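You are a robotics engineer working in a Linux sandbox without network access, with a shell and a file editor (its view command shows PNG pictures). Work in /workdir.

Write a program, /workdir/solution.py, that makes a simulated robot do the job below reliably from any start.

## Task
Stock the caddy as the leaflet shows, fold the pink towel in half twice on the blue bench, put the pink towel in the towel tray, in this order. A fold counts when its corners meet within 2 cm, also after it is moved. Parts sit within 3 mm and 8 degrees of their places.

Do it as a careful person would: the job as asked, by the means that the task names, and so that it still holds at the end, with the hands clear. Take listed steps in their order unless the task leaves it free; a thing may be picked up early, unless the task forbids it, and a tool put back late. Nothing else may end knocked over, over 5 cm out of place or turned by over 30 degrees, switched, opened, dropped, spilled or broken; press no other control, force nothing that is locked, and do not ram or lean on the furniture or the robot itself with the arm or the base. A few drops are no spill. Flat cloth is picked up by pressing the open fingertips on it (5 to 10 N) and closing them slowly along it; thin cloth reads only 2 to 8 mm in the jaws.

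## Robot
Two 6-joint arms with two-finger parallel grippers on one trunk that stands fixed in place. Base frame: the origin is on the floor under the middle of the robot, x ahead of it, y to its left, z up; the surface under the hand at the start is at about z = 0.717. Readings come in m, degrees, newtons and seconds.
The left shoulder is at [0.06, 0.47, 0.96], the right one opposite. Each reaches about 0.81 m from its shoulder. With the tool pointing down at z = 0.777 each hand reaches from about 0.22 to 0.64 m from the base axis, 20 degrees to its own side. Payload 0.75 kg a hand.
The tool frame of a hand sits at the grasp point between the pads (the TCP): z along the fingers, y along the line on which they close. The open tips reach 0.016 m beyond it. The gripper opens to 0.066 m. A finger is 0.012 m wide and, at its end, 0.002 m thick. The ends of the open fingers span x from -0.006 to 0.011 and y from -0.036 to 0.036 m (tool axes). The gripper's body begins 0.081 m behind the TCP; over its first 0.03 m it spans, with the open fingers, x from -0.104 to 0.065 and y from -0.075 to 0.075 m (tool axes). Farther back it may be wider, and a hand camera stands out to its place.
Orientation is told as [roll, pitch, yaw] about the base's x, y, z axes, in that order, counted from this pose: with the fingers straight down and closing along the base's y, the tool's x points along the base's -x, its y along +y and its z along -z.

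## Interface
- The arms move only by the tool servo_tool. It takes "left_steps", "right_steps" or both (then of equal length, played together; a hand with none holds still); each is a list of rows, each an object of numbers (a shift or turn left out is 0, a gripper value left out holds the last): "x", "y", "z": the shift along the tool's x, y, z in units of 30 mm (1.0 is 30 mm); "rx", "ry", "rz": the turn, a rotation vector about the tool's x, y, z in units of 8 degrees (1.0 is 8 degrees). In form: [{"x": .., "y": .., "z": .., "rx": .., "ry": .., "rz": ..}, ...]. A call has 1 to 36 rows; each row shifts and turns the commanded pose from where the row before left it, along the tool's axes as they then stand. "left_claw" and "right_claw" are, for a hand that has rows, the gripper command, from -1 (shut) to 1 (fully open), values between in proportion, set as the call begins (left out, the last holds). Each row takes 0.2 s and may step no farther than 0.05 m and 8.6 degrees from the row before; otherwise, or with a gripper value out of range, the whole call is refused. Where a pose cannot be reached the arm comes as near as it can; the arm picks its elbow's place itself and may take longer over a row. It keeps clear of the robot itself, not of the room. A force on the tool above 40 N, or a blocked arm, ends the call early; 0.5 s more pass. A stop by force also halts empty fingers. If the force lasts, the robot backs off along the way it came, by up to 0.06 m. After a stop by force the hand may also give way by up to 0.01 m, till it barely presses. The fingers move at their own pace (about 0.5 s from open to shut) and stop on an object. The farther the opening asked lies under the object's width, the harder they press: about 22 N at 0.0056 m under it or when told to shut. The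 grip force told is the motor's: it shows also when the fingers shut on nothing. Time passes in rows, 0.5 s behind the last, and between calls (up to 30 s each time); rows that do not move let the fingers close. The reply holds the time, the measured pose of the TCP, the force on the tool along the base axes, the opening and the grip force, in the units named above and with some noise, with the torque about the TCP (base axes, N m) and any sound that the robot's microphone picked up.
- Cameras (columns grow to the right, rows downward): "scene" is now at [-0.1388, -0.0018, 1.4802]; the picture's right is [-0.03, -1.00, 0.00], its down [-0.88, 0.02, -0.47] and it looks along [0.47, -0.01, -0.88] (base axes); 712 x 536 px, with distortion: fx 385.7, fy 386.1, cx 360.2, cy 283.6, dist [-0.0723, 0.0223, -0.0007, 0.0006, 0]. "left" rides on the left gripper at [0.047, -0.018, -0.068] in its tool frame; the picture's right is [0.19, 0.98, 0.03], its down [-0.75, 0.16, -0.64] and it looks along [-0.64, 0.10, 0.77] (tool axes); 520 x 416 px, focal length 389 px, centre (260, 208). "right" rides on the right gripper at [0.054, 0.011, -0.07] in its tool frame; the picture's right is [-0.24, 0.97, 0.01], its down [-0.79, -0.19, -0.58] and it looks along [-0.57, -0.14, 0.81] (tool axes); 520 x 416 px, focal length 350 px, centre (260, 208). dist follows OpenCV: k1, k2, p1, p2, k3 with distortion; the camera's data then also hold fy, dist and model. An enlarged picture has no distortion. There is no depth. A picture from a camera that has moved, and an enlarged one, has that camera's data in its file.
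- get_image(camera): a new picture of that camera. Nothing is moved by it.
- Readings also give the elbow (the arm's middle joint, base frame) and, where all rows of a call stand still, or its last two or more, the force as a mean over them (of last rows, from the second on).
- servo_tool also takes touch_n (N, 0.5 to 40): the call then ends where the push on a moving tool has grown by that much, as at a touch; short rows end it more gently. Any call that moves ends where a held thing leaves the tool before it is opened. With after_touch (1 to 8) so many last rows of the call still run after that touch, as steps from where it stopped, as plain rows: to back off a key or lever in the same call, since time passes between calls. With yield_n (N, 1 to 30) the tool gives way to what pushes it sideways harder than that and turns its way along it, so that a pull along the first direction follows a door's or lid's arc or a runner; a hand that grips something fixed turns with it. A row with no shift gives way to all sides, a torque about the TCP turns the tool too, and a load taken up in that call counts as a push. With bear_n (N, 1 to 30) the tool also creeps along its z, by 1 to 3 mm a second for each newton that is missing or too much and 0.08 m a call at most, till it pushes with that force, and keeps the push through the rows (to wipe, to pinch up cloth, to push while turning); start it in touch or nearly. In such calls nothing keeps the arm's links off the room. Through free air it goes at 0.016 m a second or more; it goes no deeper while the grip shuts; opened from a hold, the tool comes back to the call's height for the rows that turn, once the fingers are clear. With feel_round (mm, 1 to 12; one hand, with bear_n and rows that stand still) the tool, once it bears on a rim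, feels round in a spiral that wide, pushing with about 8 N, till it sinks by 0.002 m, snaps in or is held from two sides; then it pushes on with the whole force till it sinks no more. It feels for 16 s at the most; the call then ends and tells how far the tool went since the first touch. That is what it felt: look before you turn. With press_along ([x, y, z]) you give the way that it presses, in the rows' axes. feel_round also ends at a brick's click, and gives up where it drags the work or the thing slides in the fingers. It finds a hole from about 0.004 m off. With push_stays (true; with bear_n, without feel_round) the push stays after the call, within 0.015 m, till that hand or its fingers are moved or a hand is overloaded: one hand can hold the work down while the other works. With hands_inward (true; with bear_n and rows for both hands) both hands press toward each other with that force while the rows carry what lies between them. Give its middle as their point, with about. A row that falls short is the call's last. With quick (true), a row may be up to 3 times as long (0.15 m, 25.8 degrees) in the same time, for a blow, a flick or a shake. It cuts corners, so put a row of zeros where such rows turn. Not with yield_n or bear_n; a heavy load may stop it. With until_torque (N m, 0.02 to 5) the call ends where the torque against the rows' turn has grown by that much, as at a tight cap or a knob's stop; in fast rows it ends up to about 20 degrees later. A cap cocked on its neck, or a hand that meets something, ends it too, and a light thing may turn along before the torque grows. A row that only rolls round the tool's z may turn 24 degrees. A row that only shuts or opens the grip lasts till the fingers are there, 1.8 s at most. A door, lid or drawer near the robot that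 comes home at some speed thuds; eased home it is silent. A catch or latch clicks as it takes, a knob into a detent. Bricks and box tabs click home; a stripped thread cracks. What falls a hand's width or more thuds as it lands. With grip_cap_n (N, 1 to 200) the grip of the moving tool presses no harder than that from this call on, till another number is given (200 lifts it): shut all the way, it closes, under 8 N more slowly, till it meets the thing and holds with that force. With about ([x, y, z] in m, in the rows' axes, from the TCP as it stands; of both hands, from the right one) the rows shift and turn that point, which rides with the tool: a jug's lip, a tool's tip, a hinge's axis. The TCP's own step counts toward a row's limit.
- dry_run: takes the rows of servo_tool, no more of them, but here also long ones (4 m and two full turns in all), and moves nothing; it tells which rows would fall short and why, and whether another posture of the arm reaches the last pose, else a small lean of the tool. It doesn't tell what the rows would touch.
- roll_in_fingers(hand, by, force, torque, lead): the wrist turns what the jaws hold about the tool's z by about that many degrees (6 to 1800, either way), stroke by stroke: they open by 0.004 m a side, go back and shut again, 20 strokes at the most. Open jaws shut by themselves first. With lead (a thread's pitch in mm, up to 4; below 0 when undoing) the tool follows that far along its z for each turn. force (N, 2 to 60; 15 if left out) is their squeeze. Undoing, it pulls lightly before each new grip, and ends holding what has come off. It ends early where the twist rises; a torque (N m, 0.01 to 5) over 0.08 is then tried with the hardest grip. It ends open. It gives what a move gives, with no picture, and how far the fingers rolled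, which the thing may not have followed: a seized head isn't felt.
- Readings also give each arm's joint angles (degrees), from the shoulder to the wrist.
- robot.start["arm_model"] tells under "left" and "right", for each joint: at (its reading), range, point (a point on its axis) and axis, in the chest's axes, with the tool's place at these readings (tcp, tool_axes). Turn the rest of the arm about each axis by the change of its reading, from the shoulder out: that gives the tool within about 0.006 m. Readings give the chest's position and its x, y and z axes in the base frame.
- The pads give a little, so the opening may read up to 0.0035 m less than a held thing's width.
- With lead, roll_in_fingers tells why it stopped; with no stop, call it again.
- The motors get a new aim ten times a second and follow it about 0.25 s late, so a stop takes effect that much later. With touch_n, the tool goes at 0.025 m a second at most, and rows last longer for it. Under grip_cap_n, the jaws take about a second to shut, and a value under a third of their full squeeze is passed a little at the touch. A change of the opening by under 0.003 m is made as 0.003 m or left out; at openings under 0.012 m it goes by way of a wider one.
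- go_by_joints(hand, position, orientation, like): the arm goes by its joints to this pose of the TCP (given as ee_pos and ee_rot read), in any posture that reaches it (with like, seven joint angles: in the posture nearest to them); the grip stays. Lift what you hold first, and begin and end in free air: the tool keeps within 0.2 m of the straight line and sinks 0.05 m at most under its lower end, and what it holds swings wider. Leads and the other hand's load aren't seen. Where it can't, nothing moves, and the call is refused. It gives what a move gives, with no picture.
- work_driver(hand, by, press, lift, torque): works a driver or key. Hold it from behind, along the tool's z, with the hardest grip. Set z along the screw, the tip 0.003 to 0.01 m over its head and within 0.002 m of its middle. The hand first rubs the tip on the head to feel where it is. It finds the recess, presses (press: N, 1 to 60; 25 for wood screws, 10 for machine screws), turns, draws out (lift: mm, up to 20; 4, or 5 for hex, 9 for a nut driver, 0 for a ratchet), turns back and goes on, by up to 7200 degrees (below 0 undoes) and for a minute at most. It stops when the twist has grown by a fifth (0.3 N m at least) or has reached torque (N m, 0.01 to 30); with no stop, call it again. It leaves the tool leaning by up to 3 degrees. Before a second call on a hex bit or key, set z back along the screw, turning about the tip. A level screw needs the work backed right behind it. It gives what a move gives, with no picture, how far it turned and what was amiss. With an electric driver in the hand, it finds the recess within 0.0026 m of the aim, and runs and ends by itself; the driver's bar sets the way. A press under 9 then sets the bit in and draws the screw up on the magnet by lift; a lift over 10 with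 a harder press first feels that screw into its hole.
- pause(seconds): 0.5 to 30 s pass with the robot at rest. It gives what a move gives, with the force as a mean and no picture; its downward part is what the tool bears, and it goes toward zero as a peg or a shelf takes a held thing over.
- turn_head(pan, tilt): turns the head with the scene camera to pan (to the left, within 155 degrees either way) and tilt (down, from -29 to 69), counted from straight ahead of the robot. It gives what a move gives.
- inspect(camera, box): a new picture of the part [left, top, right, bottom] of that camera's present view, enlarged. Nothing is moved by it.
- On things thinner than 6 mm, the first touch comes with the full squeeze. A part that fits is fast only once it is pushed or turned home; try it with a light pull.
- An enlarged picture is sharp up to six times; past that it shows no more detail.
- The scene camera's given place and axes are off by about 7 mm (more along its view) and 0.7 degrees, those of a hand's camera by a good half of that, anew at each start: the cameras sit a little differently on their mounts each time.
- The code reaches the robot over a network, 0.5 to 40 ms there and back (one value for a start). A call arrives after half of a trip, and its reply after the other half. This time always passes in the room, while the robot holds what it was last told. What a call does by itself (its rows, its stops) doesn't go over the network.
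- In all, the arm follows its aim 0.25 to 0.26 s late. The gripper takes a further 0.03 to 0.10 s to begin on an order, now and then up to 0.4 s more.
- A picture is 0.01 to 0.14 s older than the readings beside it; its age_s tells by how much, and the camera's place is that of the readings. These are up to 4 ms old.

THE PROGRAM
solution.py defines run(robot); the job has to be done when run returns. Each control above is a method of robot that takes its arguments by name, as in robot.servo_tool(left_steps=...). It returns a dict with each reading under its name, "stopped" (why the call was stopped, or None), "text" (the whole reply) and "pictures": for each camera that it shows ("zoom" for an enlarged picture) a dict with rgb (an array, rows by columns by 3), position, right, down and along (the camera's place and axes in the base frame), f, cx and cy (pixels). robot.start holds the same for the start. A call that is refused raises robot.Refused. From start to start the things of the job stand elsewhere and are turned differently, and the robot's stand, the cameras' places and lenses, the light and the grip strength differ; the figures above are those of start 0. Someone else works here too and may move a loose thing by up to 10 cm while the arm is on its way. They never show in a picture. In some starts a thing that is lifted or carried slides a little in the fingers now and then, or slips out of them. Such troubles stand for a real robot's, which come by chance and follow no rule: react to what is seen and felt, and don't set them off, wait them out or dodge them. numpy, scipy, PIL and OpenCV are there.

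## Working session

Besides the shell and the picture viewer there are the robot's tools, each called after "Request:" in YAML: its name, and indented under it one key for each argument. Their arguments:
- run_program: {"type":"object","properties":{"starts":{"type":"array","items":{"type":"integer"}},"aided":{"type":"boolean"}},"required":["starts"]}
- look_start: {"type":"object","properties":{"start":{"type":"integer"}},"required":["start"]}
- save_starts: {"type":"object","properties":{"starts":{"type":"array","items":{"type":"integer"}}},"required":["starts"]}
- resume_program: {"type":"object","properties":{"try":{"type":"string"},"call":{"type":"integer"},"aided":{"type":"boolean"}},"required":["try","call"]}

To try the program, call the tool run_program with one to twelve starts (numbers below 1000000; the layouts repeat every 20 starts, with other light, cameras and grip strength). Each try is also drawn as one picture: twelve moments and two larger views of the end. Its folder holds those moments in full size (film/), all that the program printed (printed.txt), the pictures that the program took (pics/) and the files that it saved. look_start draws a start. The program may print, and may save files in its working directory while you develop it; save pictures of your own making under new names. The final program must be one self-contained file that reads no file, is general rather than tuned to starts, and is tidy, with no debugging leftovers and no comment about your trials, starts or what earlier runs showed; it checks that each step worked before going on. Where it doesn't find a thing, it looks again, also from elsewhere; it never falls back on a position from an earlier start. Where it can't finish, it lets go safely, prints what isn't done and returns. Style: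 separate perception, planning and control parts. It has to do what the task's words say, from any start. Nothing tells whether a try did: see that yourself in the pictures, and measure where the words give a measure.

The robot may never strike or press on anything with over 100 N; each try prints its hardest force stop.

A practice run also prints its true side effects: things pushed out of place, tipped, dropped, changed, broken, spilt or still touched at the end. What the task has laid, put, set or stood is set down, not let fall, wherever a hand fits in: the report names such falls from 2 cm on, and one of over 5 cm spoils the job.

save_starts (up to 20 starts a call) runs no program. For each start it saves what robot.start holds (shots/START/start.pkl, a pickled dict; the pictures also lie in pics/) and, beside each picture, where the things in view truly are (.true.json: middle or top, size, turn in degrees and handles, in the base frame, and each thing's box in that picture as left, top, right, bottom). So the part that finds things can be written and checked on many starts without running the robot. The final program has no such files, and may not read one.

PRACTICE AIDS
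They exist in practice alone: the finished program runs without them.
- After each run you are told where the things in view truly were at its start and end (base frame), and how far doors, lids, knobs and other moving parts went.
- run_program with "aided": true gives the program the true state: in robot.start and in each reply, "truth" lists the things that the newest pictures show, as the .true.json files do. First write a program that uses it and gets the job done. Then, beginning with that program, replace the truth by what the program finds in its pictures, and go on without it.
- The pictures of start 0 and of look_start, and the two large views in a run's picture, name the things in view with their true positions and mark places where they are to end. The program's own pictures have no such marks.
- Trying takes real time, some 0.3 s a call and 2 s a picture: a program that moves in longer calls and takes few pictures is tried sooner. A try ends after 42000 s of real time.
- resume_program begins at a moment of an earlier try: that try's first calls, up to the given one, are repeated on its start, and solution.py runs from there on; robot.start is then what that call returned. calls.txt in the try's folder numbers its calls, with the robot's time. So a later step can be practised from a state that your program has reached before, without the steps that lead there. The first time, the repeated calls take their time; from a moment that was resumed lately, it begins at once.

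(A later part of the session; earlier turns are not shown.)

```bash
cd /workdir && cat src/00_head.py src/05_models.py src/10_geometry.py src/20_view.py
```

```text
"""Stock the hygiene caddy, fold the pink towel twice and lay it in the towel tray."""

from dataclasses import dataclass, replace
from functools import lru_cache
from itertools import combinations, product

import cv2
import numpy as np
from scipy import ndimage
from scipy.optimize import least_squares
from scipy.spatial.transform import Rotation


# ======================================================================
# Shapes of the gripper and of the things (metres; the caddy and its
# parts share one scale, which is measured at each start)
# ======================================================================

# The point midway between the fingertips' ends, in the tool frame.
TIP = np.array([0.0033, 0.0, 0.0163])
# Sections of a finger: distance behind its end, x from and to, y from and to beyond the opening.
FINGER_SECTIONS = ((0.0, -0.0016, 0.0083, 0.0, 0.0018),
                   (0.041, -0.0160, 0.0240, 0.004, 0.0200),
                   (0.058, -0.0230, 0.0330, 0.006, 0.0260),
                   (0.070, -0.0270, 0.0330, 0.007, 0.0270))
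# Edges of a finger's outline as its camera sees it, with the finger on their one side.
FINGER_OUTLINE = (((0.0143, 0.0151, -0.0137), (0.0083, 0.00174, 0.0163)),
                  ((0.0083, -0.0001, 0.0163), (-0.0016, -0.0001, 0.0163)),
                  ((-0.0016, -0.0001, 0.0163), (-0.01213, 0.00284, -0.0137)))
FULL_OPENING = 0.066
# How far the joints' readings and a camera's told mount may be off.
JOINT_SPREAD = np.radians([1.0, 0.5, 0.5, 4.0, 1.5, 3.0])
MOUNT_SPREAD = np.array([0.004, 0.004, 0.005, 0.007, 0.007, 0.007])

# Pixels by which a soft lens widens a line.
BLUR_ALLOWANCE = 1.2
# Hue and its tolerance, in degrees.
HUES = {"blue": (220, 22), "green": (142, 28), "red": (2, 13), "yellow": (51, 13),
        "orange": (27, 11), "purple": (264, 22)}
# The grey to which a camera's picture of the board is balanced.
BOARD_GREY = np.array([125.0, 128.0, 130.0])

# The caddy's frame: the middle of its top, x from its front to its back, y to its left.
CADDY_SIZE = np.array([0.120, 0.230, 0.024])
# Rings round the holes: colour, x, y, radius.
RINGS = (("blue", 0.02381, 0.07878, 0.02806), ("green", 0.02742, 0.01459, 0.02306),
         ("red", 0.02994, -0.03959, 0.01756), ("yellow", 0.03037, -0.08676, 0.01405),
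         ("orange", -0.03505, 0.04113, 0.01557), ("orange", -0.03468, 0.00097, 0.01557),
         ("purple", -0.03229, -0.04218, 0.01907), ("purple", -0.03187, -0.08835, 0.01907))
RING_CENTRES = np.array([[x, y, 0.0] for _, x, y, _ in RINGS])
HOLES = (*(ring[:3] for ring in RINGS), ("white", -0.03845, 0.08526))
HOLE_DEPTH = 0.016



@dataclass(frozen=True)
class Kind:
    """A kind of part.

    Its profile runs from the foot up: height and radius in millimetres, and what the side
    shows below that height. The radius is laid round a core rectangle with these half sides."""
    name: str
    colour: str
    count: int
    grip_height: float
    profile: tuple
    core: tuple = (0, 0)
    bore: float = 0

    @property
    def radius(self):
        return self.profile[2][1]


PAINT, LABEL, GLASS = 1, 0, 2
TUB = Kind("polish tub", "green", 1, 29, (
    (0, 18.5, PAINT), (1.3, 19.8, PAINT), (7.5, 20.2, PAINT), (25.3, 20.2, LABEL),
    (40.6, 19.8, PAINT), (42, 18.5, PAINT)))
BEAKER = Kind("mouthwash beaker", "blue", 1, 56, (
    (0, 23.5, PAINT), (1.5, 25, PAINT), (72, 25, PAINT)), bore=23)
TUBE = Kind("microbrush tube", "yellow", 1, 48, (
    (0, 9.5, PAINT), (1.4, 11, PAINT), (19.4, 11.2, PAINT), (43.6, 11.2, LABEL),
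    (62.5, 10.9, PAINT), (64, 9.5, PAINT)))
TIMER = Kind("brushing timer", "red", 1, 57, (
    (0, 13.5, PAINT), (1, 14.5, PAINT), (8.4, 14.5, PAINT), (35, 14.5, GLASS),
    (61.6, 14.5, LABEL), (68.2, 14.5, PAINT), (70, 13, PAINT)))
BOTTLE = Kind("varnish bottle", "orange", 2, 35, (
    (0, 11, PAINT), (1.3, 12.2, PAINT), (9.7, 12.6, PAINT), (29, 12.6, LABEL), (41.1, 12.3, PAINT),
    (43, 11.2, PAINT), (43, 8.4, PAINT), (58.2, 8.4, PAINT), (60, 6.6, PAINT)))
FLOSS = Kind("floss dispenser", "white", 1, 32, (
    (0, 1, PAINT), (2, 2.5, PAINT), (44.3, 2.5, PAINT), (46, 1.2, PAINT)), core=(6.5, 17.5))
POT = Kind("mixing pot", "purple", 2, 26, (
    (0, 14.5, PAINT), (1.2, 16, PAINT), (36, 16, PAINT)), bore=14)
LEAFLET_STEPS = ((TUB, BEAKER), (TUBE, TIMER), (BOTTLE, FLOSS), (POT,))
KINDS = {kind.colour: kind for step in LEAFLET_STEPS for kind in step}

# Roughly the bench's height, as the task tells it; only a first guess for the search.
TOLD_BENCH_HEIGHT = 0.717


# ======================================================================
# Geometry and kinematics
# ======================================================================

UP = np.array([0.0, 0.0, 1.0])
FINGERS_DOWN = np.diag([-1.0, 1.0, -1.0])


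def unit(v):
    v = np.asarray(v, float)
    return v / np.maximum(np.linalg.norm(v, axis=-1, keepdims=True), 1e-12)


def wrap(angle, period=2 * np.pi):
    return (angle + period / 2) % period - period / 2


def heading(angle):
    return np.array([np.cos(angle), np.sin(angle), 0.0])


def bearing(v):
    return float(np.arctan2(v[1], v[0]))


def flat_distance(a, b):
    return float(np.hypot(a[0] - b[0], a[1] - b[1]))


def turn(rotvec):
    return cv2.Rodrigues(np.asarray(rotvec, float))[0]


def rotvec(rotation):
    return Rotation.from_matrix(rotation).as_rotvec()


def pose(position, rotation=np.eye(3)):
    T = np.eye(4)
    T[:3, :3], T[:3, 3] = rotation, position
    return T


def twist(six):
    return pose(six[:3], turn(six[3:6]))


def inverse(T):
    return pose(-T[:3, :3].T @ T[:3, 3], T[:3, :3].T)


def apply(T, points):
    return np.asarray(points, float) @ T[:3, :3].T + T[:3, 3]


def shifted(T, by):
    return pose(T[:3, 3] + by, T[:3, :3])


def yaw_of(T):
    """The turn of a hand about the vertical, read from its closing line."""
    return float(np.arctan2(-T[0, 1], T[1, 1]))


def between(A, B, share):
    """A hand pose on the way from A to B; the wrist never turns through the back."""
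    yaw_a, yaw_b = yaw_of(A), yaw_of(B)
    tilt_a, tilt_b = turn(-UP * yaw_a) @ A[:3, :3], turn(-UP * yaw_b) @ B[:3, :3]
    tilt = tilt_a @ turn(share * rotvec(tilt_a.T @ tilt_b))
    return pose(A[:3, 3] + share * (B[:3, 3] - A[:3, 3]),
                turn(UP * (yaw_a + share * (yaw_b - yaw_a))) @ tilt)


def hand_rotation(yaw, lean=0.0):
    """Fingers down, turned by yaw, their tips leaning ahead about the closing line."""
    return turn(UP * yaw) @ turn([0.0, -lean, 0.0]) @ FINGERS_DOWN


def circle(count):
    a = np.arange(count) * 2 * np.pi / count
    return np.stack([np.cos(a), np.sin(a), 0 * a], -1)


class Chain:
    """The six joints of one arm, from the robot's own arm model."""

    def __init__(self, model, chest):
        self.used = [i for i, axis in enumerate(model["axis"]) if np.any(axis)]
        self.axes = unit(np.array(model["axis"])[self.used]) @ chest[:3, :3].T
        self.points = apply(chest, np.array(model["point"])[self.used])
        self.home = np.radians(model["at"])[self.used]
        self.limits = np.radians(model["range"])[self.used]
        tool = Rotation.from_matrix(np.array(model["tool_axes"]).T).as_matrix()
        self.tool = chest @ pose(model["tcp"], tool)
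        self.shoulder = self.points[1]
        self.wrist_in_tool = apply(inverse(self.tool), self.points[4])
        self.stretch = (np.linalg.norm(self.points[2] - self.points[1])
                        + np.linalg.norm(self.points[4] - self.points[2]))

    def forward(self, q, jacobian=False):
        R, p = np.eye(3), np.zeros(3)
        axes, points = [], []
        for axis, point, angle in zip(self.axes, self.points, q - self.home):
            axes.append(R @ axis)
            points.append(R @ point + p)
            R = R @ turn(axis * angle)
            p = points[-1] - R @ point
        T = pose(p, R) @ self.tool
        if not jacobian:
            return T
        return T, np.vstack([np.cross(axes, T[:3, 3] - np.array(points)).T, np.array(axes).T])

    def solve(self, T, seed):
        q = np.array(seed, float)
        for _ in range(60):
            now, J = self.forward(q, True)
            error = np.r_[T[:3, 3] - now[:3, 3], rotvec(T[:3, :3] @ now[:3, :3].T)]
            if np.abs(error).max() < 2e-6:
                break
            step = np.linalg.solve(J.T @ J + 1e-6 * np.eye(6), J.T @ error)
            q += step * min(1.0, 0.3 / np.abs(step).max())
        return q

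    def spare_reach(self, T):
        """How much farther the wrist could be from the shoulder at this tool pose."""
        return self.stretch - np.linalg.norm(apply(T, self.wrist_in_tool) - self.shoulder)


class Body:
    """An arm as it truly is: its chain, its joints' offsets and its camera's mount."""

    def __init__(self, chain, told_mount):
        self.chain = chain
        self.told_mount = told_mount
        self.errors = np.zeros(12)

    def mount(self, errors=None):
        return self.told_mount @ twist((self.errors if errors is None else errors)[6:])

    def tool(self, joints, errors=None):
        return self.chain.forward(joints + (self.errors if errors is None else errors)[:6])

    def joints_for(self, T, seed):
        return self.chain.solve(T, seed + self.errors[:6]) - self.errors[:6]

    def reaches(self, T, spare=0.02):
        if self.chain.spare_reach(T) < spare:
            return False
        q = self.joints_for(between(self.chain.tool, T, 0.5), self.chain.home)
        q = self.joints_for(T, q)
        inside = np.minimum(q - self.chain.limits[:, 0], self.chain.limits[:, 1] - q)
        return inside.min() > np.radians(3) and np.linalg.norm(self.tool(q) - T) < 1e-3


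def finger_corners(opening, side):
    """Corners of one wedge-shaped finger's hull, in the tool frame."""
    corners = []
    for back, x_low, x_high, inner, outer in FINGER_SECTIONS:
        corners += [[x, side * (opening / 2 + y), TIP[2] - back]
                    for x in (x_low, x_high) for y in (inner, outer)]
    return np.array(corners)


# ======================================================================
# Perception: pictures
# ======================================================================

def told_camera(picture):
    axes = np.array([picture["right"], picture["down"], picture["along"]]).T
    return pose(picture["position"], Rotation.from_matrix(axes).as_matrix())


def sample(image, pixels):
    """Bilinear values of an image at a two-dimensional array of pixels; zero outside."""
    pixels = np.clip(pixels, -1e4, 1e4).astype(np.float32)
    return cv2.remap(image, pixels[..., 0], pixels[..., 1], cv2.INTER_LINEAR)


def to_hsv(rgb):
    return cv2.cvtColor(np.asarray(rgb, np.float32) / 255, cv2.COLOR_RGB2HSV)


def hue_match(hsv, hue, tolerance):
    return np.exp(-(wrap(hsv[..., 0] - hue, 360) / tolerance) ** 4)


def plane_grid(frame, half_x, half_y, cell):
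    """Points of a level grid round a frame's origin; rows run along its x."""
    x, y = np.meshgrid(np.arange(-half_x, half_x + cell / 2, cell),
                       np.arange(-half_y, half_y + cell / 2, cell), indexing="ij")
    return apply(frame, np.stack([x, y, 0 * x], -1))


def peaks(score, spacing, least, count):
    found = np.argwhere((score == ndimage.maximum_filter(score, spacing)) & (score > least))
    return [tuple(p) for p in found[np.argsort(-score[tuple(found.T)])[:count]]]


def summit(rows, columns):
    """Where, between its samples, each row has the peak that lies at the given column."""
    r, c = np.arange(len(rows)), np.clip(columns, 1, rows.shape[1] - 2)
    bend = np.minimum(rows[r, c - 1] - 2 * rows[r, c] + rows[r, c + 1], -1e-9)
    return c + np.clip(0.5 * (rows[r, c - 1] - rows[r, c + 1]) / bend, -1, 1)


def softened(misses, scale):
    """Residuals whose squares grow only slowly past the scale, so that outliers count little."""
    return np.sign(misses) * scale * np.sqrt(np.log1p((misses / scale) ** 2))


class View:
    """A picture of a hand's camera, placed by the present calibration of its arm."""

    def __init__(self, picture, body, joints, opening, balance):
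        self.rgb = np.asarray(picture["rgb"], np.float32) * np.asarray(balance, np.float32)
        self.focal = picture["f"]
        self.centre = np.array([picture["cx"], picture["cy"]]) - 0.5
        self.body, self.opening = body, opening
        self.joints = body.chain.solve(told_camera(picture) @ inverse(body.told_mount), joints)
        self.hsv = to_hsv(cv2.GaussianBlur(self.rgb, (0, 0), 0.7))
        self.place()

    def place(self):
        self.tool = self.body.tool(self.joints)
        self.camera = self.tool @ self.body.mount()
        self.clear = self._beside_fingers()

    def _beside_fingers(self):
        """One where the picture shows the room, zero where it shows the own fingers."""
        covered = np.zeros(self.rgb.shape[:2], np.uint8)
        for side in (-1, 1):
            self.paint(covered, apply(self.tool, finger_corners(self.opening, side)))
        clear = 1 - cv2.dilate(covered, np.ones((7, 7), np.uint8)).astype(np.float32)
        clear[[0, -1]], clear[:, [0, -1]] = 0, 0
        return clear

    def project(self, points, camera=None):
        local = apply(inverse(self.camera if camera is None else camera), points)
        return local[..., :2] / np.maximum(local[..., 2:], 1e-3) * self.focal + self.centre

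    def on_level(self, pixels, height):
        """Where the rays of these pixels meet a level plane."""
        local = (np.asarray(pixels, float) - self.centre) / self.focal
        rays = np.concatenate([local, np.ones_like(local[..., :1])], -1) @ self.camera[:3, :3].T
        eye = self.camera[:3, 3]
        return eye + rays * (height - eye[2]) / np.minimum(rays[..., 2:], -1e-3)

    def paint(self, mask, points, value=1):
        """Fills the outline of a convex solid into a mask."""
        pixels = np.round(np.clip(self.project(points), -2e4, 2e4)).astype(np.int32)
        cv2.fillConvexPoly(mask, cv2.convexHull(pixels), value)

    def beside(self, things):
        """One where neither the fingers nor these things are in the way."""
        free = self.clear.copy()
        for thing in things:
            self.paint(free, thing.hull(), 0)
        return free

    def across(self, points, tangents, camera=None):
        """The pixels of points on an edge, and the edge's normals in the picture."""
        pixels = self.project(points, camera)
        along = unit(self.project(points + 1e-4 * tangents, camera) - pixels)
        return pixels, along[:, ::-1] * [-1, 1]
```

```bash
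cd /workdir && cat src/22_calib.py
```

```text
# ======================================================================
# Perception: the caddy, and the arms' calibration
# ======================================================================

@dataclass
class Caddy:
    frame: np.ndarray
    scale: float

    @property
    def top(self):
        return self.frame[2, 3]

    @property
    def board_height(self):
        return self.top - CADDY_SIZE[2] * self.scale

    def point(self, local):
        return apply(self.frame, np.asarray(local) * self.scale)

    def seat(self, hole):
        """The frame of a part that stands in this hole."""
        return pose(self.point([hole[1], hole[2], -HOLE_DEPTH]), self.frame[:3, :3])

    def part_in(self, hole):
        return Part(KINDS[hole[0]], self.scale, self.seat(hole), seated=True)


def ring_strength(hsv, colour):
    return hue_match(hsv, HUES[colour][0], 1.2 * HUES[colour][1]) * hsv[..., 1] * hsv[..., 2]


def ring_candidates(view, grid, cell, scale):
    """For each ring of the caddy, the likeliest places on a level grid, as complex numbers."""
    hsv = to_hsv(sample(view.rgb, view.project(grid)))
    steps = np.arange(-22, 23) * cell
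    distance = np.hypot(*np.meshgrid(steps, steps))
    found = []
    for colour, _, _, radius in RINGS:
        band = np.exp(-((distance - radius * scale) / 0.003) ** 2)
        hole = 1.0 * (distance < 0.7 * radius * scale)
        around = np.exp(-((distance - radius * scale - 0.007) / 0.002) ** 2)
        template = band / band.sum() - 0.7 * hole / hole.sum() - 0.4 * around / around.sum()
        score = cv2.filter2D(ring_strength(hsv, colour), -1, template)
        found.append([complex(*grid[p][:2]) for p in peaks(score, 9, 0.008, 5)])
    return found


def match_rings(candidates, scale):
    """The largest set of candidates that lie to each other as the caddy's rings do."""
    model = (RING_CENTRES[:, 0] + 1j * RING_CENTRES[:, 1]) * scale
    best, best_score = {}, 0.0
    for i, j in combinations(range(len(RINGS)), 2):
        for a, b in product(candidates[i], candidates[j]):
            factor = (a - b) / (model[i] - model[j])
            if not 0.75 < abs(factor) < 1.3:
                continue
            matched, score = {}, 0.0
            for n, places in enumerate(candidates):
                misses = [abs(a + factor * (model[n] - model[i]) - p) for p in places]
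                if misses and min(misses) < 0.012:
                    matched[n] = places[int(np.argmin(misses))]
                    score += 1 - min(misses) / 0.024
            if score > best_score:
                best, best_score = matched, score
    return best


def trace_rings(view, camera, scale, span):
    """Points on the rings (caddy frame), the pixels they show at, and the normals there.

    The camera is given in the caddy's frame; span is the search width in millimetres."""
    outward, steps = circle(40), np.arange(-span - 3, span + 3.01, 0.2)
    aisle = np.array([[[-0.006, y, 0.0] for y in np.linspace(-0.05, 0.05, 20)]]) * scale
    slate = unit(np.median(sample(view.rgb, view.project(aisle, camera))[0], 0) + 1)
    traced, r = [], np.arange(len(outward))
    for colour, x, y, radius in RINGS:
        points = ([x, y, 0.0] + radius * outward) * scale
        pixels, normals = view.across(points, np.cross(UP, outward), camera)
        per_mm = np.abs(((view.project(points + 1e-3 * outward, camera) - pixels) * normals).sum(1))
        per_mm = np.hypot(per_mm, BLUR_ALLOWANCE)
        lines = pixels[:, None] + (normals * per_mm[:, None])[:, None] * steps[:, None]
        rgb = sample(view.rgb, lines)
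        strength = ring_strength(to_hsv(rgb), colour)
        strong = strength.max(1) >= 0.5 * strength.max()
        paint = np.median(rgb[r, strength.argmax(1)][strong], 0)
        contrast = paint - (paint @ slate) * slate
        share = rgb @ (contrast / (contrast @ contrast + 1e-6))
        ridge = ndimage.gaussian_filter1d(share, 5, axis=1)
        at = ridge[:, 15:-15].argmax(1) + 15
        good = ((ridge[r, at] > 0.45) & (strength[r, at] > 0.06)
                & (np.abs(share[r, at - 14]) < 0.4) & (np.abs(share[r, at + 14]) < 0.4)
                & (rgb.max(2).min(1) > 0))
        offset = (steps[0] + 0.2 * summit(ridge, at)) * per_mm
        traced.append((points[good], (pixels + normals * offset[:, None])[good], normals[good]))
    return [np.concatenate(part) for part in zip(*traced)]


def find_caddy(view, height, scale=1.0):
    """The caddy as this one view places it, or None."""
    ahead = view.on_level(view.centre * [1.0, 0.7], height)
    matched = match_rings(ring_candidates(view, plane_grid(pose(ahead), 0.36, 0.36, 0.002),
                                          0.002, scale), scale)
    if len(matched) < 4:
        return None
    model = RING_CENTRES[list(matched)] * scale
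    places = np.array(list(matched.values()))
    flat = model[:, 0] + 1j * model[:, 1]
    rotation = turn(UP * np.angle(np.vdot(flat - flat.mean(), places - places.mean())))
    seen = np.stack([places.real, places.imag, np.full(len(places), height)], -1)
    camera = inverse(pose(seen.mean(0) - rotation @ model.mean(0), rotation)) @ view.camera
    pixels = view.project(seen)
    camera = camera @ twist(least_squares(
        lambda z: np.r_[(view.project(model, camera @ twist(z)) - pixels).ravel() / 2,
                        z[:3] / 0.03, z[3:] / 0.08], np.zeros(6), loss="soft_l1").x)
    for span in (6, 3, 2):
        points, pixels, normals = trace_rings(view, camera, scale, span)
        if len(points) < 70:
            return None
        fit = least_squares(
            lambda z: ((view.project(points, camera @ twist(z)) - pixels) * normals).sum(1),
            np.zeros(6), loss="cauchy", f_scale=0.5)
        camera = camera @ twist(fit.x)
    if np.sum(np.abs(fit.fun) < 0.4) < 110:
        return None
    return Caddy(view.camera @ inverse(camera), scale)


def board_balance(view, caddy):
    """The gains for red, green and blue that make the board before the caddy grey."""
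    pixels = view.project(caddy.point(plane_grid(pose([-0.15, 0, -CADDY_SIZE[2]]), 0.08, 0.09, 0.005)))
    bare = sample(view.clear * (view.hsv[..., 1] < 0.3), pixels) > 0.99
    return BOARD_GREY / np.median(sample(view.rgb, pixels)[bare], 0) if bare.sum() > 50 else 1.0


def levelled(caddy):
    return Caddy(pose(caddy.frame[:3, 3], turn(UP * bearing(caddy.frame[:3, 0]))), caddy.scale)


def trace_fingers(views):
    """Points on the open fingers' outline (tool frame), their pixels and the normals there.

    The fingers are what stays dark in all of these views."""
    view = views[0]
    light = np.sort([v.rgb.max(2) for v in views], 0)[-2:].mean(0)
    points, tangents = [], []
    for side, (a, b) in product((-1, 1), FINGER_OUTLINE):
        a, b = ((np.array(p) + [0, view.opening / 2, 0]) * [1, side, 1] for p in (a, b))
        points.append(a + np.linspace(0.12, 0.88, 14)[:, None] * (b - a))
        tangents.append(np.tile(side * unit(b - a), (14, 1)))
    points, tangents = np.concatenate(points), np.concatenate(tangents)
    change = np.zeros(6)
    for span in (45, 24, 12, 6, 3):
        pixels, normals = view.across(points, tangents, view.body.told_mount @ twist(change))
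        steps = np.arange(-span, span + 0.01, 0.25)
        values = sample(light, pixels[:, None] + normals[:, None] * steps[:, None])
        if span > 6:
            values = np.minimum(values, 0.7 * np.percentile(light, 70))
        rise = ndimage.gaussian_filter1d(values, 4, axis=1, order=1)
        rise[ndimage.minimum_filter1d(values, 25, axis=1) == 0] = 0
        good = rise.max(1) > 1.0
        pixels = pixels + normals * (steps[0] + 0.25 * summit(rise, rise.argmax(1)))[:, None]
        edges = points[good], pixels[good], normals[good]
        change = least_squares(
            lambda z: np.r_[finger_misfit(view, edges, view.body.told_mount @ twist(z)),
                            z / MOUNT_SPREAD * span / 6],
            change, loss="cauchy", f_scale=span / 6, x_scale=MOUNT_SPREAD).x
    return edges


def finger_misfit(view, edges, mount):
    points, pixels, normals = edges
    return ((view.project(points, mount) - pixels) * normals).sum(1)


def calibrate(body, views, sightings, landmarks, spread):
    """Fits an arm's joint offsets and camera mount, together with the landmarks it saw.

    sightings: (view, landmark numbers, pixels, their uncertainty). landmarks(z) gives the
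    landmarks' places for unknowns z, which are expected within spread of zero. Returns z
    and a miss that few exceed, in units of the uncertainty."""
    edges = trace_fingers(views)
    prior = np.r_[JOINT_SPREAD, MOUNT_SPREAD, spread]

    def misses(z):
        mount, places = body.mount(z[:12]), landmarks(z[12:])
        return np.concatenate([
            (view.project(places[which], body.tool(view.joints, z[:12]) @ mount) - pixels).ravel()
            / noise for view, which, pixels, noise in sightings])

    z = np.r_[body.errors, np.zeros(len(spread))]
    for loss in ("soft_l1", "cauchy"):
        z = least_squares(
            lambda z: np.r_[misses(z), finger_misfit(views[0], edges, body.mount(z[:12])) / 0.4,
                            z / prior], z, loss=loss, f_scale=3.0, x_scale=prior).x
    body.errors = z[:12]
    for view in views:
        view.place()
    return z[12:], float(np.percentile(np.abs(misses(z)), 85))


def calibrate_on_caddy(body, views, found, guess, parts=()):
    """Calibrates an arm on the caddy and on the parts that stand beside it on the board.

    found pairs views with the pixels of the rings' centres in them."""
    guess = levelled(guess)
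    sightings = [(view, np.arange(len(RINGS)), pixels, 0.6) for view, pixels in found]
    for (number, part), view in product(enumerate(parts), views):
        seen = fit_part(part, [view], standing_freedom(part.kind), without(parts, part))
        if seen.share > 0.6 and seen.agreeing > 40:
            sightings.append((view, [len(RINGS) + number], view.project(seen.part.heart), 0.4))

    def caddy_for(z):
        return Caddy(guess.frame @ pose(z[:3], turn(UP * z[3])), guess.scale * (1 + z[4]))

    def landmarks(z):
        caddy = caddy_for(z)
        hearts = [Part(part.kind, caddy.scale, pose([*(part.foot[:2] + by), caddy.board_height])).heart
                  for part, by in zip(parts, z[5:].reshape(-1, 2))]
        return np.vstack([caddy.point(RING_CENTRES), *hearts])

    z, miss = calibrate(body, views, sightings, landmarks,
                        [0.1, 0.1, 0.05, 0.3, 0.08] + [0.05, 0.05] * len(parts))
    return caddy_for(z), miss
```

```bash
cd /workdir && cat src/24_parts.py src/30_plan.py
```

```text
# ======================================================================
# Perception: the parts
# ======================================================================

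@dataclass(eq=False)
class Part:
    """A part; its frame lies in the middle of its foot."""
    kind: Kind
    scale: float
    frame: np.ndarray
    seated: bool = False

    @property
    def foot(self):
        return self.frame[:3, 3]

    @property
    def height(self):
        return self.kind.profile[-1][0] * self.scale / 1000

    @property
    def heart(self):
        """The point on its axis that the edges seen from above fix best."""
        return apply(self.frame, UP * 0.75 * self.height)

    def width(self, hand):
        """The part's width along a hand's closing line."""
        across = np.abs(hand[:3, 1] @ self.frame[:3, :2]).argmax()
        return 2 * (self.kind.radius + self.kind.core[across]) * self.scale / 1000

    def at(self, frame):
        return replace(self, frame=frame)

    def hoops(self):
        """Points round the part at each height of its profile, in its own frame."""
        core, outward = cross_section(self.kind.core)
        return np.array([core + radius * outward + height * UP
                         for height, radius, _ in self.kind.profile]) * self.scale / 1000

    def hull(self):
        return apply(self.frame, self.hoops()).reshape(-1, 3)

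    def distance_to(self, points):
        """How far points are from the part's bounding prism; negative inside it."""
        local = apply(inverse(self.frame), points) * 1000 / self.scale
        beside = np.linalg.norm(np.maximum(np.abs(local[..., :2]) - self.kind.core, 0), axis=-1)
        half = self.kind.profile[-1][0] / 2
        beyond = np.abs(local[..., 2] - half) - half
        return np.maximum(beside - self.kind.radius, beyond) * self.scale / 1000


@dataclass
class Fit:
    """A part as fitted to pictures: how many edge points were sought and how many agree."""
    part: Part
    agreeing: int
    sought: int

    @property
    def share(self):
        return self.agreeing / (self.sought + 15)


def without(things, thing):
    return [other for other in things if other is not thing]


@lru_cache(None)
def cross_section(half_sides):
    """Points round a core rectangle, or a core point, and the way outward from each."""
    if not any(half_sides):
        return np.zeros((60, 3)), circle(60)
    corners = np.array([[1, -1, 0], [1, 1, 0], [-1, 1, 0], [-1, -1, 0]]) * [*half_sides, 0]
    core, angles = [], []
    for side in range(4):
        end = corners[(side + 1) % 4]
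        core += [*np.linspace(corners[side], end, 8 if side % 2 else 14), end, end, end]
        angles += [side] * (8 if side % 2 else 14) + [side + 0.25, side + 0.5, side + 0.75]
    return np.array(core), np.array([heading(a * np.pi / 2) for a in angles])


@lru_cache(None)
def paint_axis(colour):
    """The direction in RGB along which a colour stands out."""
    if colour == "white":
        return unit(np.ones(3))
    pure = cv2.cvtColor(np.float32([[[HUES[colour][0], 1, 1]]]), cv2.COLOR_HSV2RGB)[0, 0]
    return unit(pure - pure.mean())


def likeness(hsv, colour):
    """From zero to one: how much a pixel looks like a part of this colour."""
    if colour == "white":
        return np.clip((0.3 - hsv[..., 1]) / 0.1, 0, 1) * np.clip(hsv[..., 2] / 0.15 - 1, 0, 1)
    least = 0.4 if colour == "blue" else 0.2
    return (hue_match(hsv, HUES[colour][0], 1.2 * HUES[colour][1])
            * np.clip((hsv[..., 1] - least) / 0.2, 0, 1) * (hsv[..., 2] > 0.08))


def expected_edges(part, view):
    """Points and tangents (part frame) where the part's colour would end, seen from this view."""
    hoops = part.hoops()
    outward = cross_section(part.kind.core)[1]
    around = np.cross(UP, outward)
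    eye = apply(inverse(part.frame), view.camera[:3, 3])
    normals = [-UP + 0 * outward, *np.cross(around, np.diff(hoops, axis=0)), UP + 0 * outward]
    faces = [((eye - hoop) * normal).sum(1) > 0 for hoop, normal in zip([*hoops, hoops[-1]], normals)]
    shows = [look for _, _, look in part.kind.profile] + [PAINT]
    painted = [face & (look == PAINT) for face, look in zip(faces, shows)]
    points, tangents = [], []
    for level, hoop in enumerate(hoops):
        ends = painted[level] != painted[level + 1]
        points.append(hoop[ends])
        tangents.append(around[ends])
        if level and shows[level] == PAINT:
            for n in np.flatnonzero(faces[level] != np.roll(faces[level], 1)):
                rise = hoop[n] - hoops[level - 1, n]
                count = int(rise[2] / 0.0025)
                points.append(hoop[n] - rise * (np.arange(count)[:, None] + 0.5) / max(count, 1))
                tangents.append(np.tile(unit(rise), (count, 1)))
    return np.concatenate(points), np.concatenate(tangents)


def sketch(part, view, others):
    """What each pixel should show: the part's paint, something else, or nothing certain."""
    drawing = np.full(view.clear.shape, LABEL, np.uint8)
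    hoops = apply(part.frame, part.hoops())
    eye = view.camera[:3, 3]
    levels = sorted(range(1, len(hoops)),
                    key=lambda n: -np.linalg.norm(hoops[n - 1:n + 1].mean((0, 1)) - eye))
    nearer = [o for o in others if flat_distance(o.foot, eye) < flat_distance(part.foot, eye)]
    for other in others:
        view.paint(drawing, other.hull(), GLASS)
    if part.seated:
        core, outward = cross_section(part.kind.core)
        ring = (core + (part.kind.radius + 6) * outward) / 1000 + UP * HOLE_DEPTH
        view.paint(drawing, apply(part.frame, ring * part.scale), GLASS)
    for level in levels:
        view.paint(drawing, hoops[level - 1:level + 1].reshape(-1, 3), part.kind.profile[level][2])
    for other in nearer:
        view.paint(drawing, other.hull(), GLASS)
    drawing[view.clear == 0] = GLASS
    return drawing


def pick(image, pixels):
    """The nearest pixels of an image; outside it, those of its border."""
    u, v = np.moveaxis(np.round(np.clip(pixels, 0, np.subtract(image.shape[1::-1], 1))), -1, 0)
    return image[v.astype(int), u.astype(int)]


def visible_edges(part, view, others):
    """The expected edges that nothing hides, with normals that point away from the paint."""
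    points, tangents = expected_edges(part, view)
    pixels, normals = view.across(apply(part.frame, points), tangents @ part.frame[:3, :3].T)
    drawing = sketch(part, view, others)
    behind, ahead = pick(drawing, pixels - 3 * normals), pick(drawing, pixels + 3 * normals)
    normals = np.where((ahead == PAINT)[:, None], -normals, normals)
    seen = (behind + ahead == PAINT + LABEL) & (points[:, 2] >= part.seated * HOLE_DEPTH * part.scale)
    edges = [(points[seen], pixels[seen], normals[seen])]
    if part.kind.bore:
        points = circle(60) * part.kind.bore * part.scale / 1000 + UP * part.height
        pixels, normals = view.across(apply(part.frame, points),
                                      np.cross(circle(60), UP) @ part.frame[:3, :3].T)
        seen = (pick(drawing, pixels + 3 * normals) == PAINT) & (pick(drawing, pixels) == PAINT)
        edges.append((points[seen], pixels[seen], normals[seen]))
    return [np.concatenate(column) for column in zip(*edges)]


def trace_part(part, view, others, span):
    """Edge points (part frame) found within span metres, their pixels and normals, and how
    many were looked for."""
    points, pixels, normals = visible_edges(part, view, others)
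    if not len(points):
        return points, pixels, normals, 0
    reach = 1.5 + span * view.focal / np.linalg.norm(part.foot - view.camera[:3, 3])
    steps = np.arange(-reach - 6, reach + 3, 0.5)
    rgb = sample(view.rgb, pixels[:, None] + normals[:, None] * steps[:, None])
    slope = -ndimage.gaussian_filter1d(rgb, 2, axis=1, order=1)
    fading = slope @ paint_axis(part.kind.colour)
    change = np.linalg.norm(slope, axis=2) + 1e-6
    strength = np.hypot(fading, 0.6 * change) * np.clip(0.3 + 5 * fading / change, 0, 1)
    alike = likeness(to_hsv(rgb), part.kind.colour)
    inside = np.roll(ndimage.maximum_filter1d(alike, 11, axis=1), 7, axis=1)
    at = (strength * inside * np.exp(-0.5 * (steps / reach) ** 2))[:, 12:-6].argmax(1) + 12
    rows = np.arange(len(at))
    good = ((strength[rows, at] > 1.0) & (inside[rows, at] > 0.3)
            & (strength[rows, at] >= np.maximum(strength[rows, at - 2], strength[rows, at + 2])))
    pixels = pixels + normals * (steps[0] + 0.5 * summit(strength, at))[:, None]
    return points[good], pixels[good], normals[good], len(points)


def fit_part(part, views, freedom, others=(), spans=(0.005, 0.002, 0.001)):
    """Moves a part (freedom: the likely shift and turn along its own axes) onto its edges."""
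    freedom, start, z = np.asarray(freedom, float), part.frame, np.zeros(6)
    middle = pose(UP * part.height * 0.75)

    def frame_for(z):
        return start @ middle @ twist(z * freedom) @ inverse(middle)

    for span in spans:
        traces = [trace_part(part, view, others, span) for view in views]

        def misses(z):
            return np.concatenate([
                ((view.project(apply(frame_for(z), points)) - pixels) * normals).sum(1)
                / (0.3 + 0.15 * span * view.focal / np.linalg.norm(start[:3, 3] - view.camera[:3, 3]))
                for view, (points, pixels, normals, _) in zip(views, traces)])

        z = least_squares(lambda z: np.r_[softened(misses(z), 1.5), 3 * z], z, xtol=1e-3, ftol=1e-4).x
        part = part.at(frame_for(z))
    return Fit(part, int(np.sum(np.abs(misses(z)) < 2.5)), sum(trace[3] for trace in traces))


def standing_freedom(kind):
    return [0.01, 0.01, 0.001, 0, 0, 0.3 if any(kind.core) else 0]


def fit_held_part(held, view, others):
    """Where a part sits in the fingers now (tool frame); it may have slid or swung in them."""
    freedom = [0.004, 0.004, 0.004, 0.06, 0.06, 0.05 * any(held.kind.core)]
    fits = []
    for ahead, down, swing in product((0, 0.006, -0.006), (0, 0.008), (0, 0.2, -0.2)):
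        slid = pose(TIP + [ahead, 0, down], turn([0, swing, 0])) @ pose(-TIP)
        fits.append(fit_part(held.at(view.tool @ slid @ held.frame), [view], freedom, others,
                             (0.004, 0.002, 0.001, 0.001)))
        if fits[-1].share > 0.6:
            break
    best = max(fits, key=lambda fit: fit.share + 0.05 * (fit is fits[0]))
    return replace(best, part=held.at(inverse(view.tool) @ best.part.frame))


def track_caddy(view, caddy, seated, others):
    """The caddy, moved a little onto the rings in this view; None if it is no longer there."""
    free = cv2.erode(view.beside([*seated, *others]), np.ones((15, 15), np.uint8))
    rings = np.array([[x, y, 0] + radius * circle(40) for _, x, y, radius in RINGS])
    sought = np.sum(sample(free, view.project(caddy.point(rings))) > 0.99)
    points, pixels, normals = trace_rings(view, inverse(caddy.frame) @ view.camera, caddy.scale, 4)
    seen = pick(free, pixels) > 0

    def frame_for(z):
        return caddy.frame @ pose([0.002 * z[0], 0.002 * z[1], 0], turn(UP * 0.003 * z[2]))

    def misses(z):
        return ((view.project(apply(frame_for(z), points)) - pixels) * normals).sum(1)[seen]

    z = least_squares(lambda z: np.r_[softened(misses(z), 1.5), 4 * z], np.zeros(3)).x
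    on_rings = np.sum(np.abs(misses(z)) < 2)
    fits = [fit_part(part, [view], [0.002, 0.002, 0, 0, 0, 0], [*without(seated, part), *others], (0.002,))
            for part in seated]
    agreeing, sought = on_rings + sum(f.agreeing for f in fits), sought + sum(f.sought for f in fits)
    note("caddy", on_rings, agreeing, sought, z * [2, 2, .17])
    if agreeing < 0.35 * (sought - 20):
        return None
    return Caddy(frame_for(z), caddy.scale) if on_rings >= 30 else caddy


def round_top_candidates(kind, scale, views, grid, cell):
    """Frames of the likeliest upright places of a round part; the grid lies at its top's height."""
    pixels = [view.project(grid) for view in views]
    weights = sum(sample(view.clear, p) for view, p in zip(views, pixels))
    alike = sum(sample(likeness(view.hsv, kind.colour) * view.hsv[..., 1] * view.clear, p)
                for view, p in zip(views, pixels)) / np.maximum(weights, 1.5)
    radius = kind.profile[-2][1] * scale / 1000
    steps = np.arange(-20, 21) * cell
    distance = np.hypot(*np.meshgrid(steps, steps))
    disc, around = 1.0 * (distance < radius), 1.0 * (abs(distance - radius - 0.005) < 0.004)
    score = cv2.filter2D(alike ** 2, -1, disc / disc.sum() - around / around.sum())
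    return [pose(grid[p]) for p in peaks(score, 9, 0.01, kind.count + 2)]


def white_top_candidates(kind, scale, views, grid, cell, others):
    """The same for the white box, whose top is lighter than what lies on each of its sides."""
    layers = []
    for view in views:
        pixels = view.project(grid)
        light = np.log(sample(view.rgb.min(2), pixels) + 20)
        layers.append(np.ma.masked_where(sample(view.beside(others), pixels) < 0.99, light))
    light = np.ma.stack(layers).min(0)
    known = np.float32(~np.ma.getmaskarray(light))
    light = np.float32(light.filled(0))
    half = (np.array(kind.core) + kind.profile[-1][1]) * scale / 1000
    steps = np.arange(-16, 17) * cell
    offsets = np.stack([*np.meshgrid(steps, steps, indexing="ij"), np.zeros((33, 33))], -1)

    def mean(area):
        cover = cv2.filter2D(known, -1, area / area.sum())
        return np.where(cover > 0.3, cv2.filter2D(light, -1, area / area.sum()) / (cover + 1e-6), np.nan)

    angles, scores = np.radians(np.arange(0, 180, 10)), []
    for angle in angles:
        local = (offsets @ turn(UP * angle))[..., :2]
        within = np.abs(local) < half
        sides = [mean(within[..., 1 - axis] & (abs(sign * local[..., axis] - half[axis] - 0.005) < 0.003))
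                 for axis, sign in product((0, 1), (-1, 1))]
        ends = [mean(within.all(-1) & (sign * local[..., 1] > 0)) for sign in (-1, 1)]
        steps_up = np.clip(np.minimum(*ends) - np.array(sides), -0.1, 0.25)
        scores.append(np.nan_to_num(steps_up).mean(0) + np.nan_to_num(np.fmin.reduce(steps_up)))
    best = np.argmax(scores, 0)
    return [pose(grid[p], turn(UP * angles[best[p]])) for p in peaks(np.max(scores, 0), 9, 0.02, 4)]


def find_parts(views, caddy, wanted, known=()):
    """The wanted kinds of parts (a kind may be listed twice) that stand on the board."""
    parts, cell = [], 0.002
    for kind in sorted(set(wanted), key=lambda k: (k.colour == "white", -k.profile[-1][0])):
        height = kind.profile[-1][0] * caddy.scale / 1000
        centre = caddy.frame @ pose([-0.16, 0.0, caddy.board_height + height - caddy.top])
        grid = plane_grid(pose(centre[:3, 3]), 0.26, 0.26, cell)
        others = [*known, *parts]
        if kind.colour == "white":
            tops = white_top_candidates(kind, caddy.scale, views, grid, cell, others)
        else:
            tops = round_top_candidates(kind, caddy.scale, views, grid, cell)
        fits = [fit_part(Part(kind, caddy.scale, shifted(top, -UP * height)), views,
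                         standing_freedom(kind), others) for top in tops]
        missing = wanted.count(kind)
        note('  cand', kind.name, [(f.agreeing, f.sought) for f in fits])
        for fit in sorted(fits, key=lambda fit: -fit.share):
            if (missing and fit.share > 0.5 and fit.agreeing > 70
                    and all(flat_distance(fit.part.foot, o.foot) > 0.018 for o in [*known, *parts])):
                parts.append(fit.part)
                missing -= 1
    return parts


# ======================================================================
# Planning: where to look from
# ======================================================================

def viewpoint(body, target, distance, yaw, lean, roll=0.0):
    """The hand pose (angles in degrees) whose camera sees the target between the fingertips."""
    rotation = hand_rotation(*np.radians([yaw, lean])) @ turn([np.radians(roll), 0.0, 0.0])
    eye = body.mount()[:3, 3]
    return pose(target - rotation @ (eye + distance * unit(TIP - eye)), rotation)


def within_reach(body, T):
    """The pose, or the nearest to it on the way to an easy one that the arm does reach."""
    shoulder = body.chain.shoulder
    outward = bearing(T[:3, 3] - shoulder)
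    easy = pose([*(shoulder + 0.35 * heading(outward))[:2], min(T[2, 3], shoulder[2] + 0.05)],
                hand_rotation(outward))
    for share in np.linspace(0, 1, 21):
        if body.reaches(between(T, easy, share), 0.03):
            return between(T, easy, share)
    return easy


def drawn_back(T):
    """A pose from which the camera has in view what lies under the fingers at this one."""
    return shifted(T, -0.035 * heading(yaw_of(T)))


def parking_pose(body):
    """High beside the own shoulder, clear of the work and of the other arm."""
    shoulder = body.chain.shoulder
    return pose(shoulder + [0.25, 0.06 * np.sign(shoulder[1]), 0.06], hand_rotation(0.0))


# ======================================================================
# Planning: how to take a part and how to set it in
# ======================================================================

# The gap between a finger and the part before the grip and after it.
TAKING_PLAY, RELEASE_PLAY = 0.006, 0.003
AMPLE_ROOM = 0.012


@dataclass
class Grasp:
    """The hand's yaw where it takes a part and where it sets it in, and its lean at both."""
    take_yaw: float
    set_yaw: float
    lean: float
    merit: float


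def hand_points(body, opening):
    """Points on the fingers' edges and round the camera, in the tool frame."""
    points = []
    for side in (-1, 1):
        sections = finger_corners(opening, side).reshape(-1, 2, 2, 3)
        across = np.linspace(sections[:, 0], sections[:, 1], 5, axis=1)
        points += [np.linspace(a, b, n) for a, b, n in zip(across, across[1:], (14, 5, 4))]
    box = np.array(list(product((-0.023, 0, 0.023), (-0.023, 0, 0.023), (-0.025, 0.004))))
    return np.concatenate([p.reshape(-1, 3) for p in points] + [apply(body.mount(), box)])


def hand_on(part, yaw, lean):
    """The hand's pose with its fingertips on a part's sides."""
    rotation = hand_rotation(yaw, lean)
    point = apply(part.frame, UP * part.kind.grip_height * part.scale / 1000)
    return pose(point - rotation @ TIP, rotation)


def opening_for(part, hand, play):
    return min(part.width(hand) + 2 * play, FULL_OPENING)


def best_yaw(body, part, lean, quarter, play, others):
    """The merit and yaw of the reachable grip that leaves most room to the other parts.

    A box is gripped across one of its two axes, which quarter names."""
    natural = bearing(part.foot - body.chain.shoulder)
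    yaws = natural + np.radians(np.arange(-110, 111, 10))
    if any(part.kind.core):
        yaws = bearing(part.frame[:3, quarter]) + np.pi * np.arange(-2, 3)
        yaws = yaws[np.abs(yaws - natural) < np.radians(125)]
    hands = [hand_on(part, yaw, lean) for yaw in yaws]
    points = hand_points(body, opening_for(part, hands[0], play))
    points = np.array([apply(hand, points) for hand in hands])
    room = np.full(len(yaws), AMPLE_ROOM)
    for other in others:
        if flat_distance(other.foot, part.foot) < 0.16:
            room = np.minimum(room, other.distance_to(points).min(1))
    merits = room - 0.002 * np.abs(yaws - natural)
    for n in np.argsort(-merits):
        if body.reaches(hands[n]):
            return merits[n], yaws[n]
    return -1.0, natural


def plan_grasp(body, part, seat, others):
    grasps = []
    for lean, quarter in product(np.radians([0, 8, 16, 26]), range(1 + any(part.kind.core))):
        take, take_yaw = best_yaw(body, part, lean, quarter, TAKING_PLAY, others)
        put, set_yaw = best_yaw(body, part.at(seat), lean, quarter, RELEASE_PLAY, others)
        merit = 0.8 * min(take, put) + 0.2 * max(take, put) - 0.008 * lean
        grasps.append(Grasp(take_yaw, set_yaw, lean, merit))
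    return max(grasps, key=lambda grasp: grasp.merit)


def plan_step(body, caddy, holes, loose, seated):
    """Of one step of the leaflet, the part and hole to do first: (merit, part, hole)."""
    choices = [(-np.inf if holes else AMPLE_ROOM, None, None)]
    for hole, part in product(holes, loose):
        if part.kind.colour == hole[0]:
            rest, seat = without(loose, part), caddy.seat(hole)
            now = plan_grasp(body, part, seat, rest + seated).merit
            later = plan_step(body, caddy, without(holes, hole), rest, seated + [part.at(seat)])[0]
            choices.append((min(now, max(later, -1.0)) + 0.01 * now, part, hole))
    return max(choices, key=lambda choice: choice[0])
```

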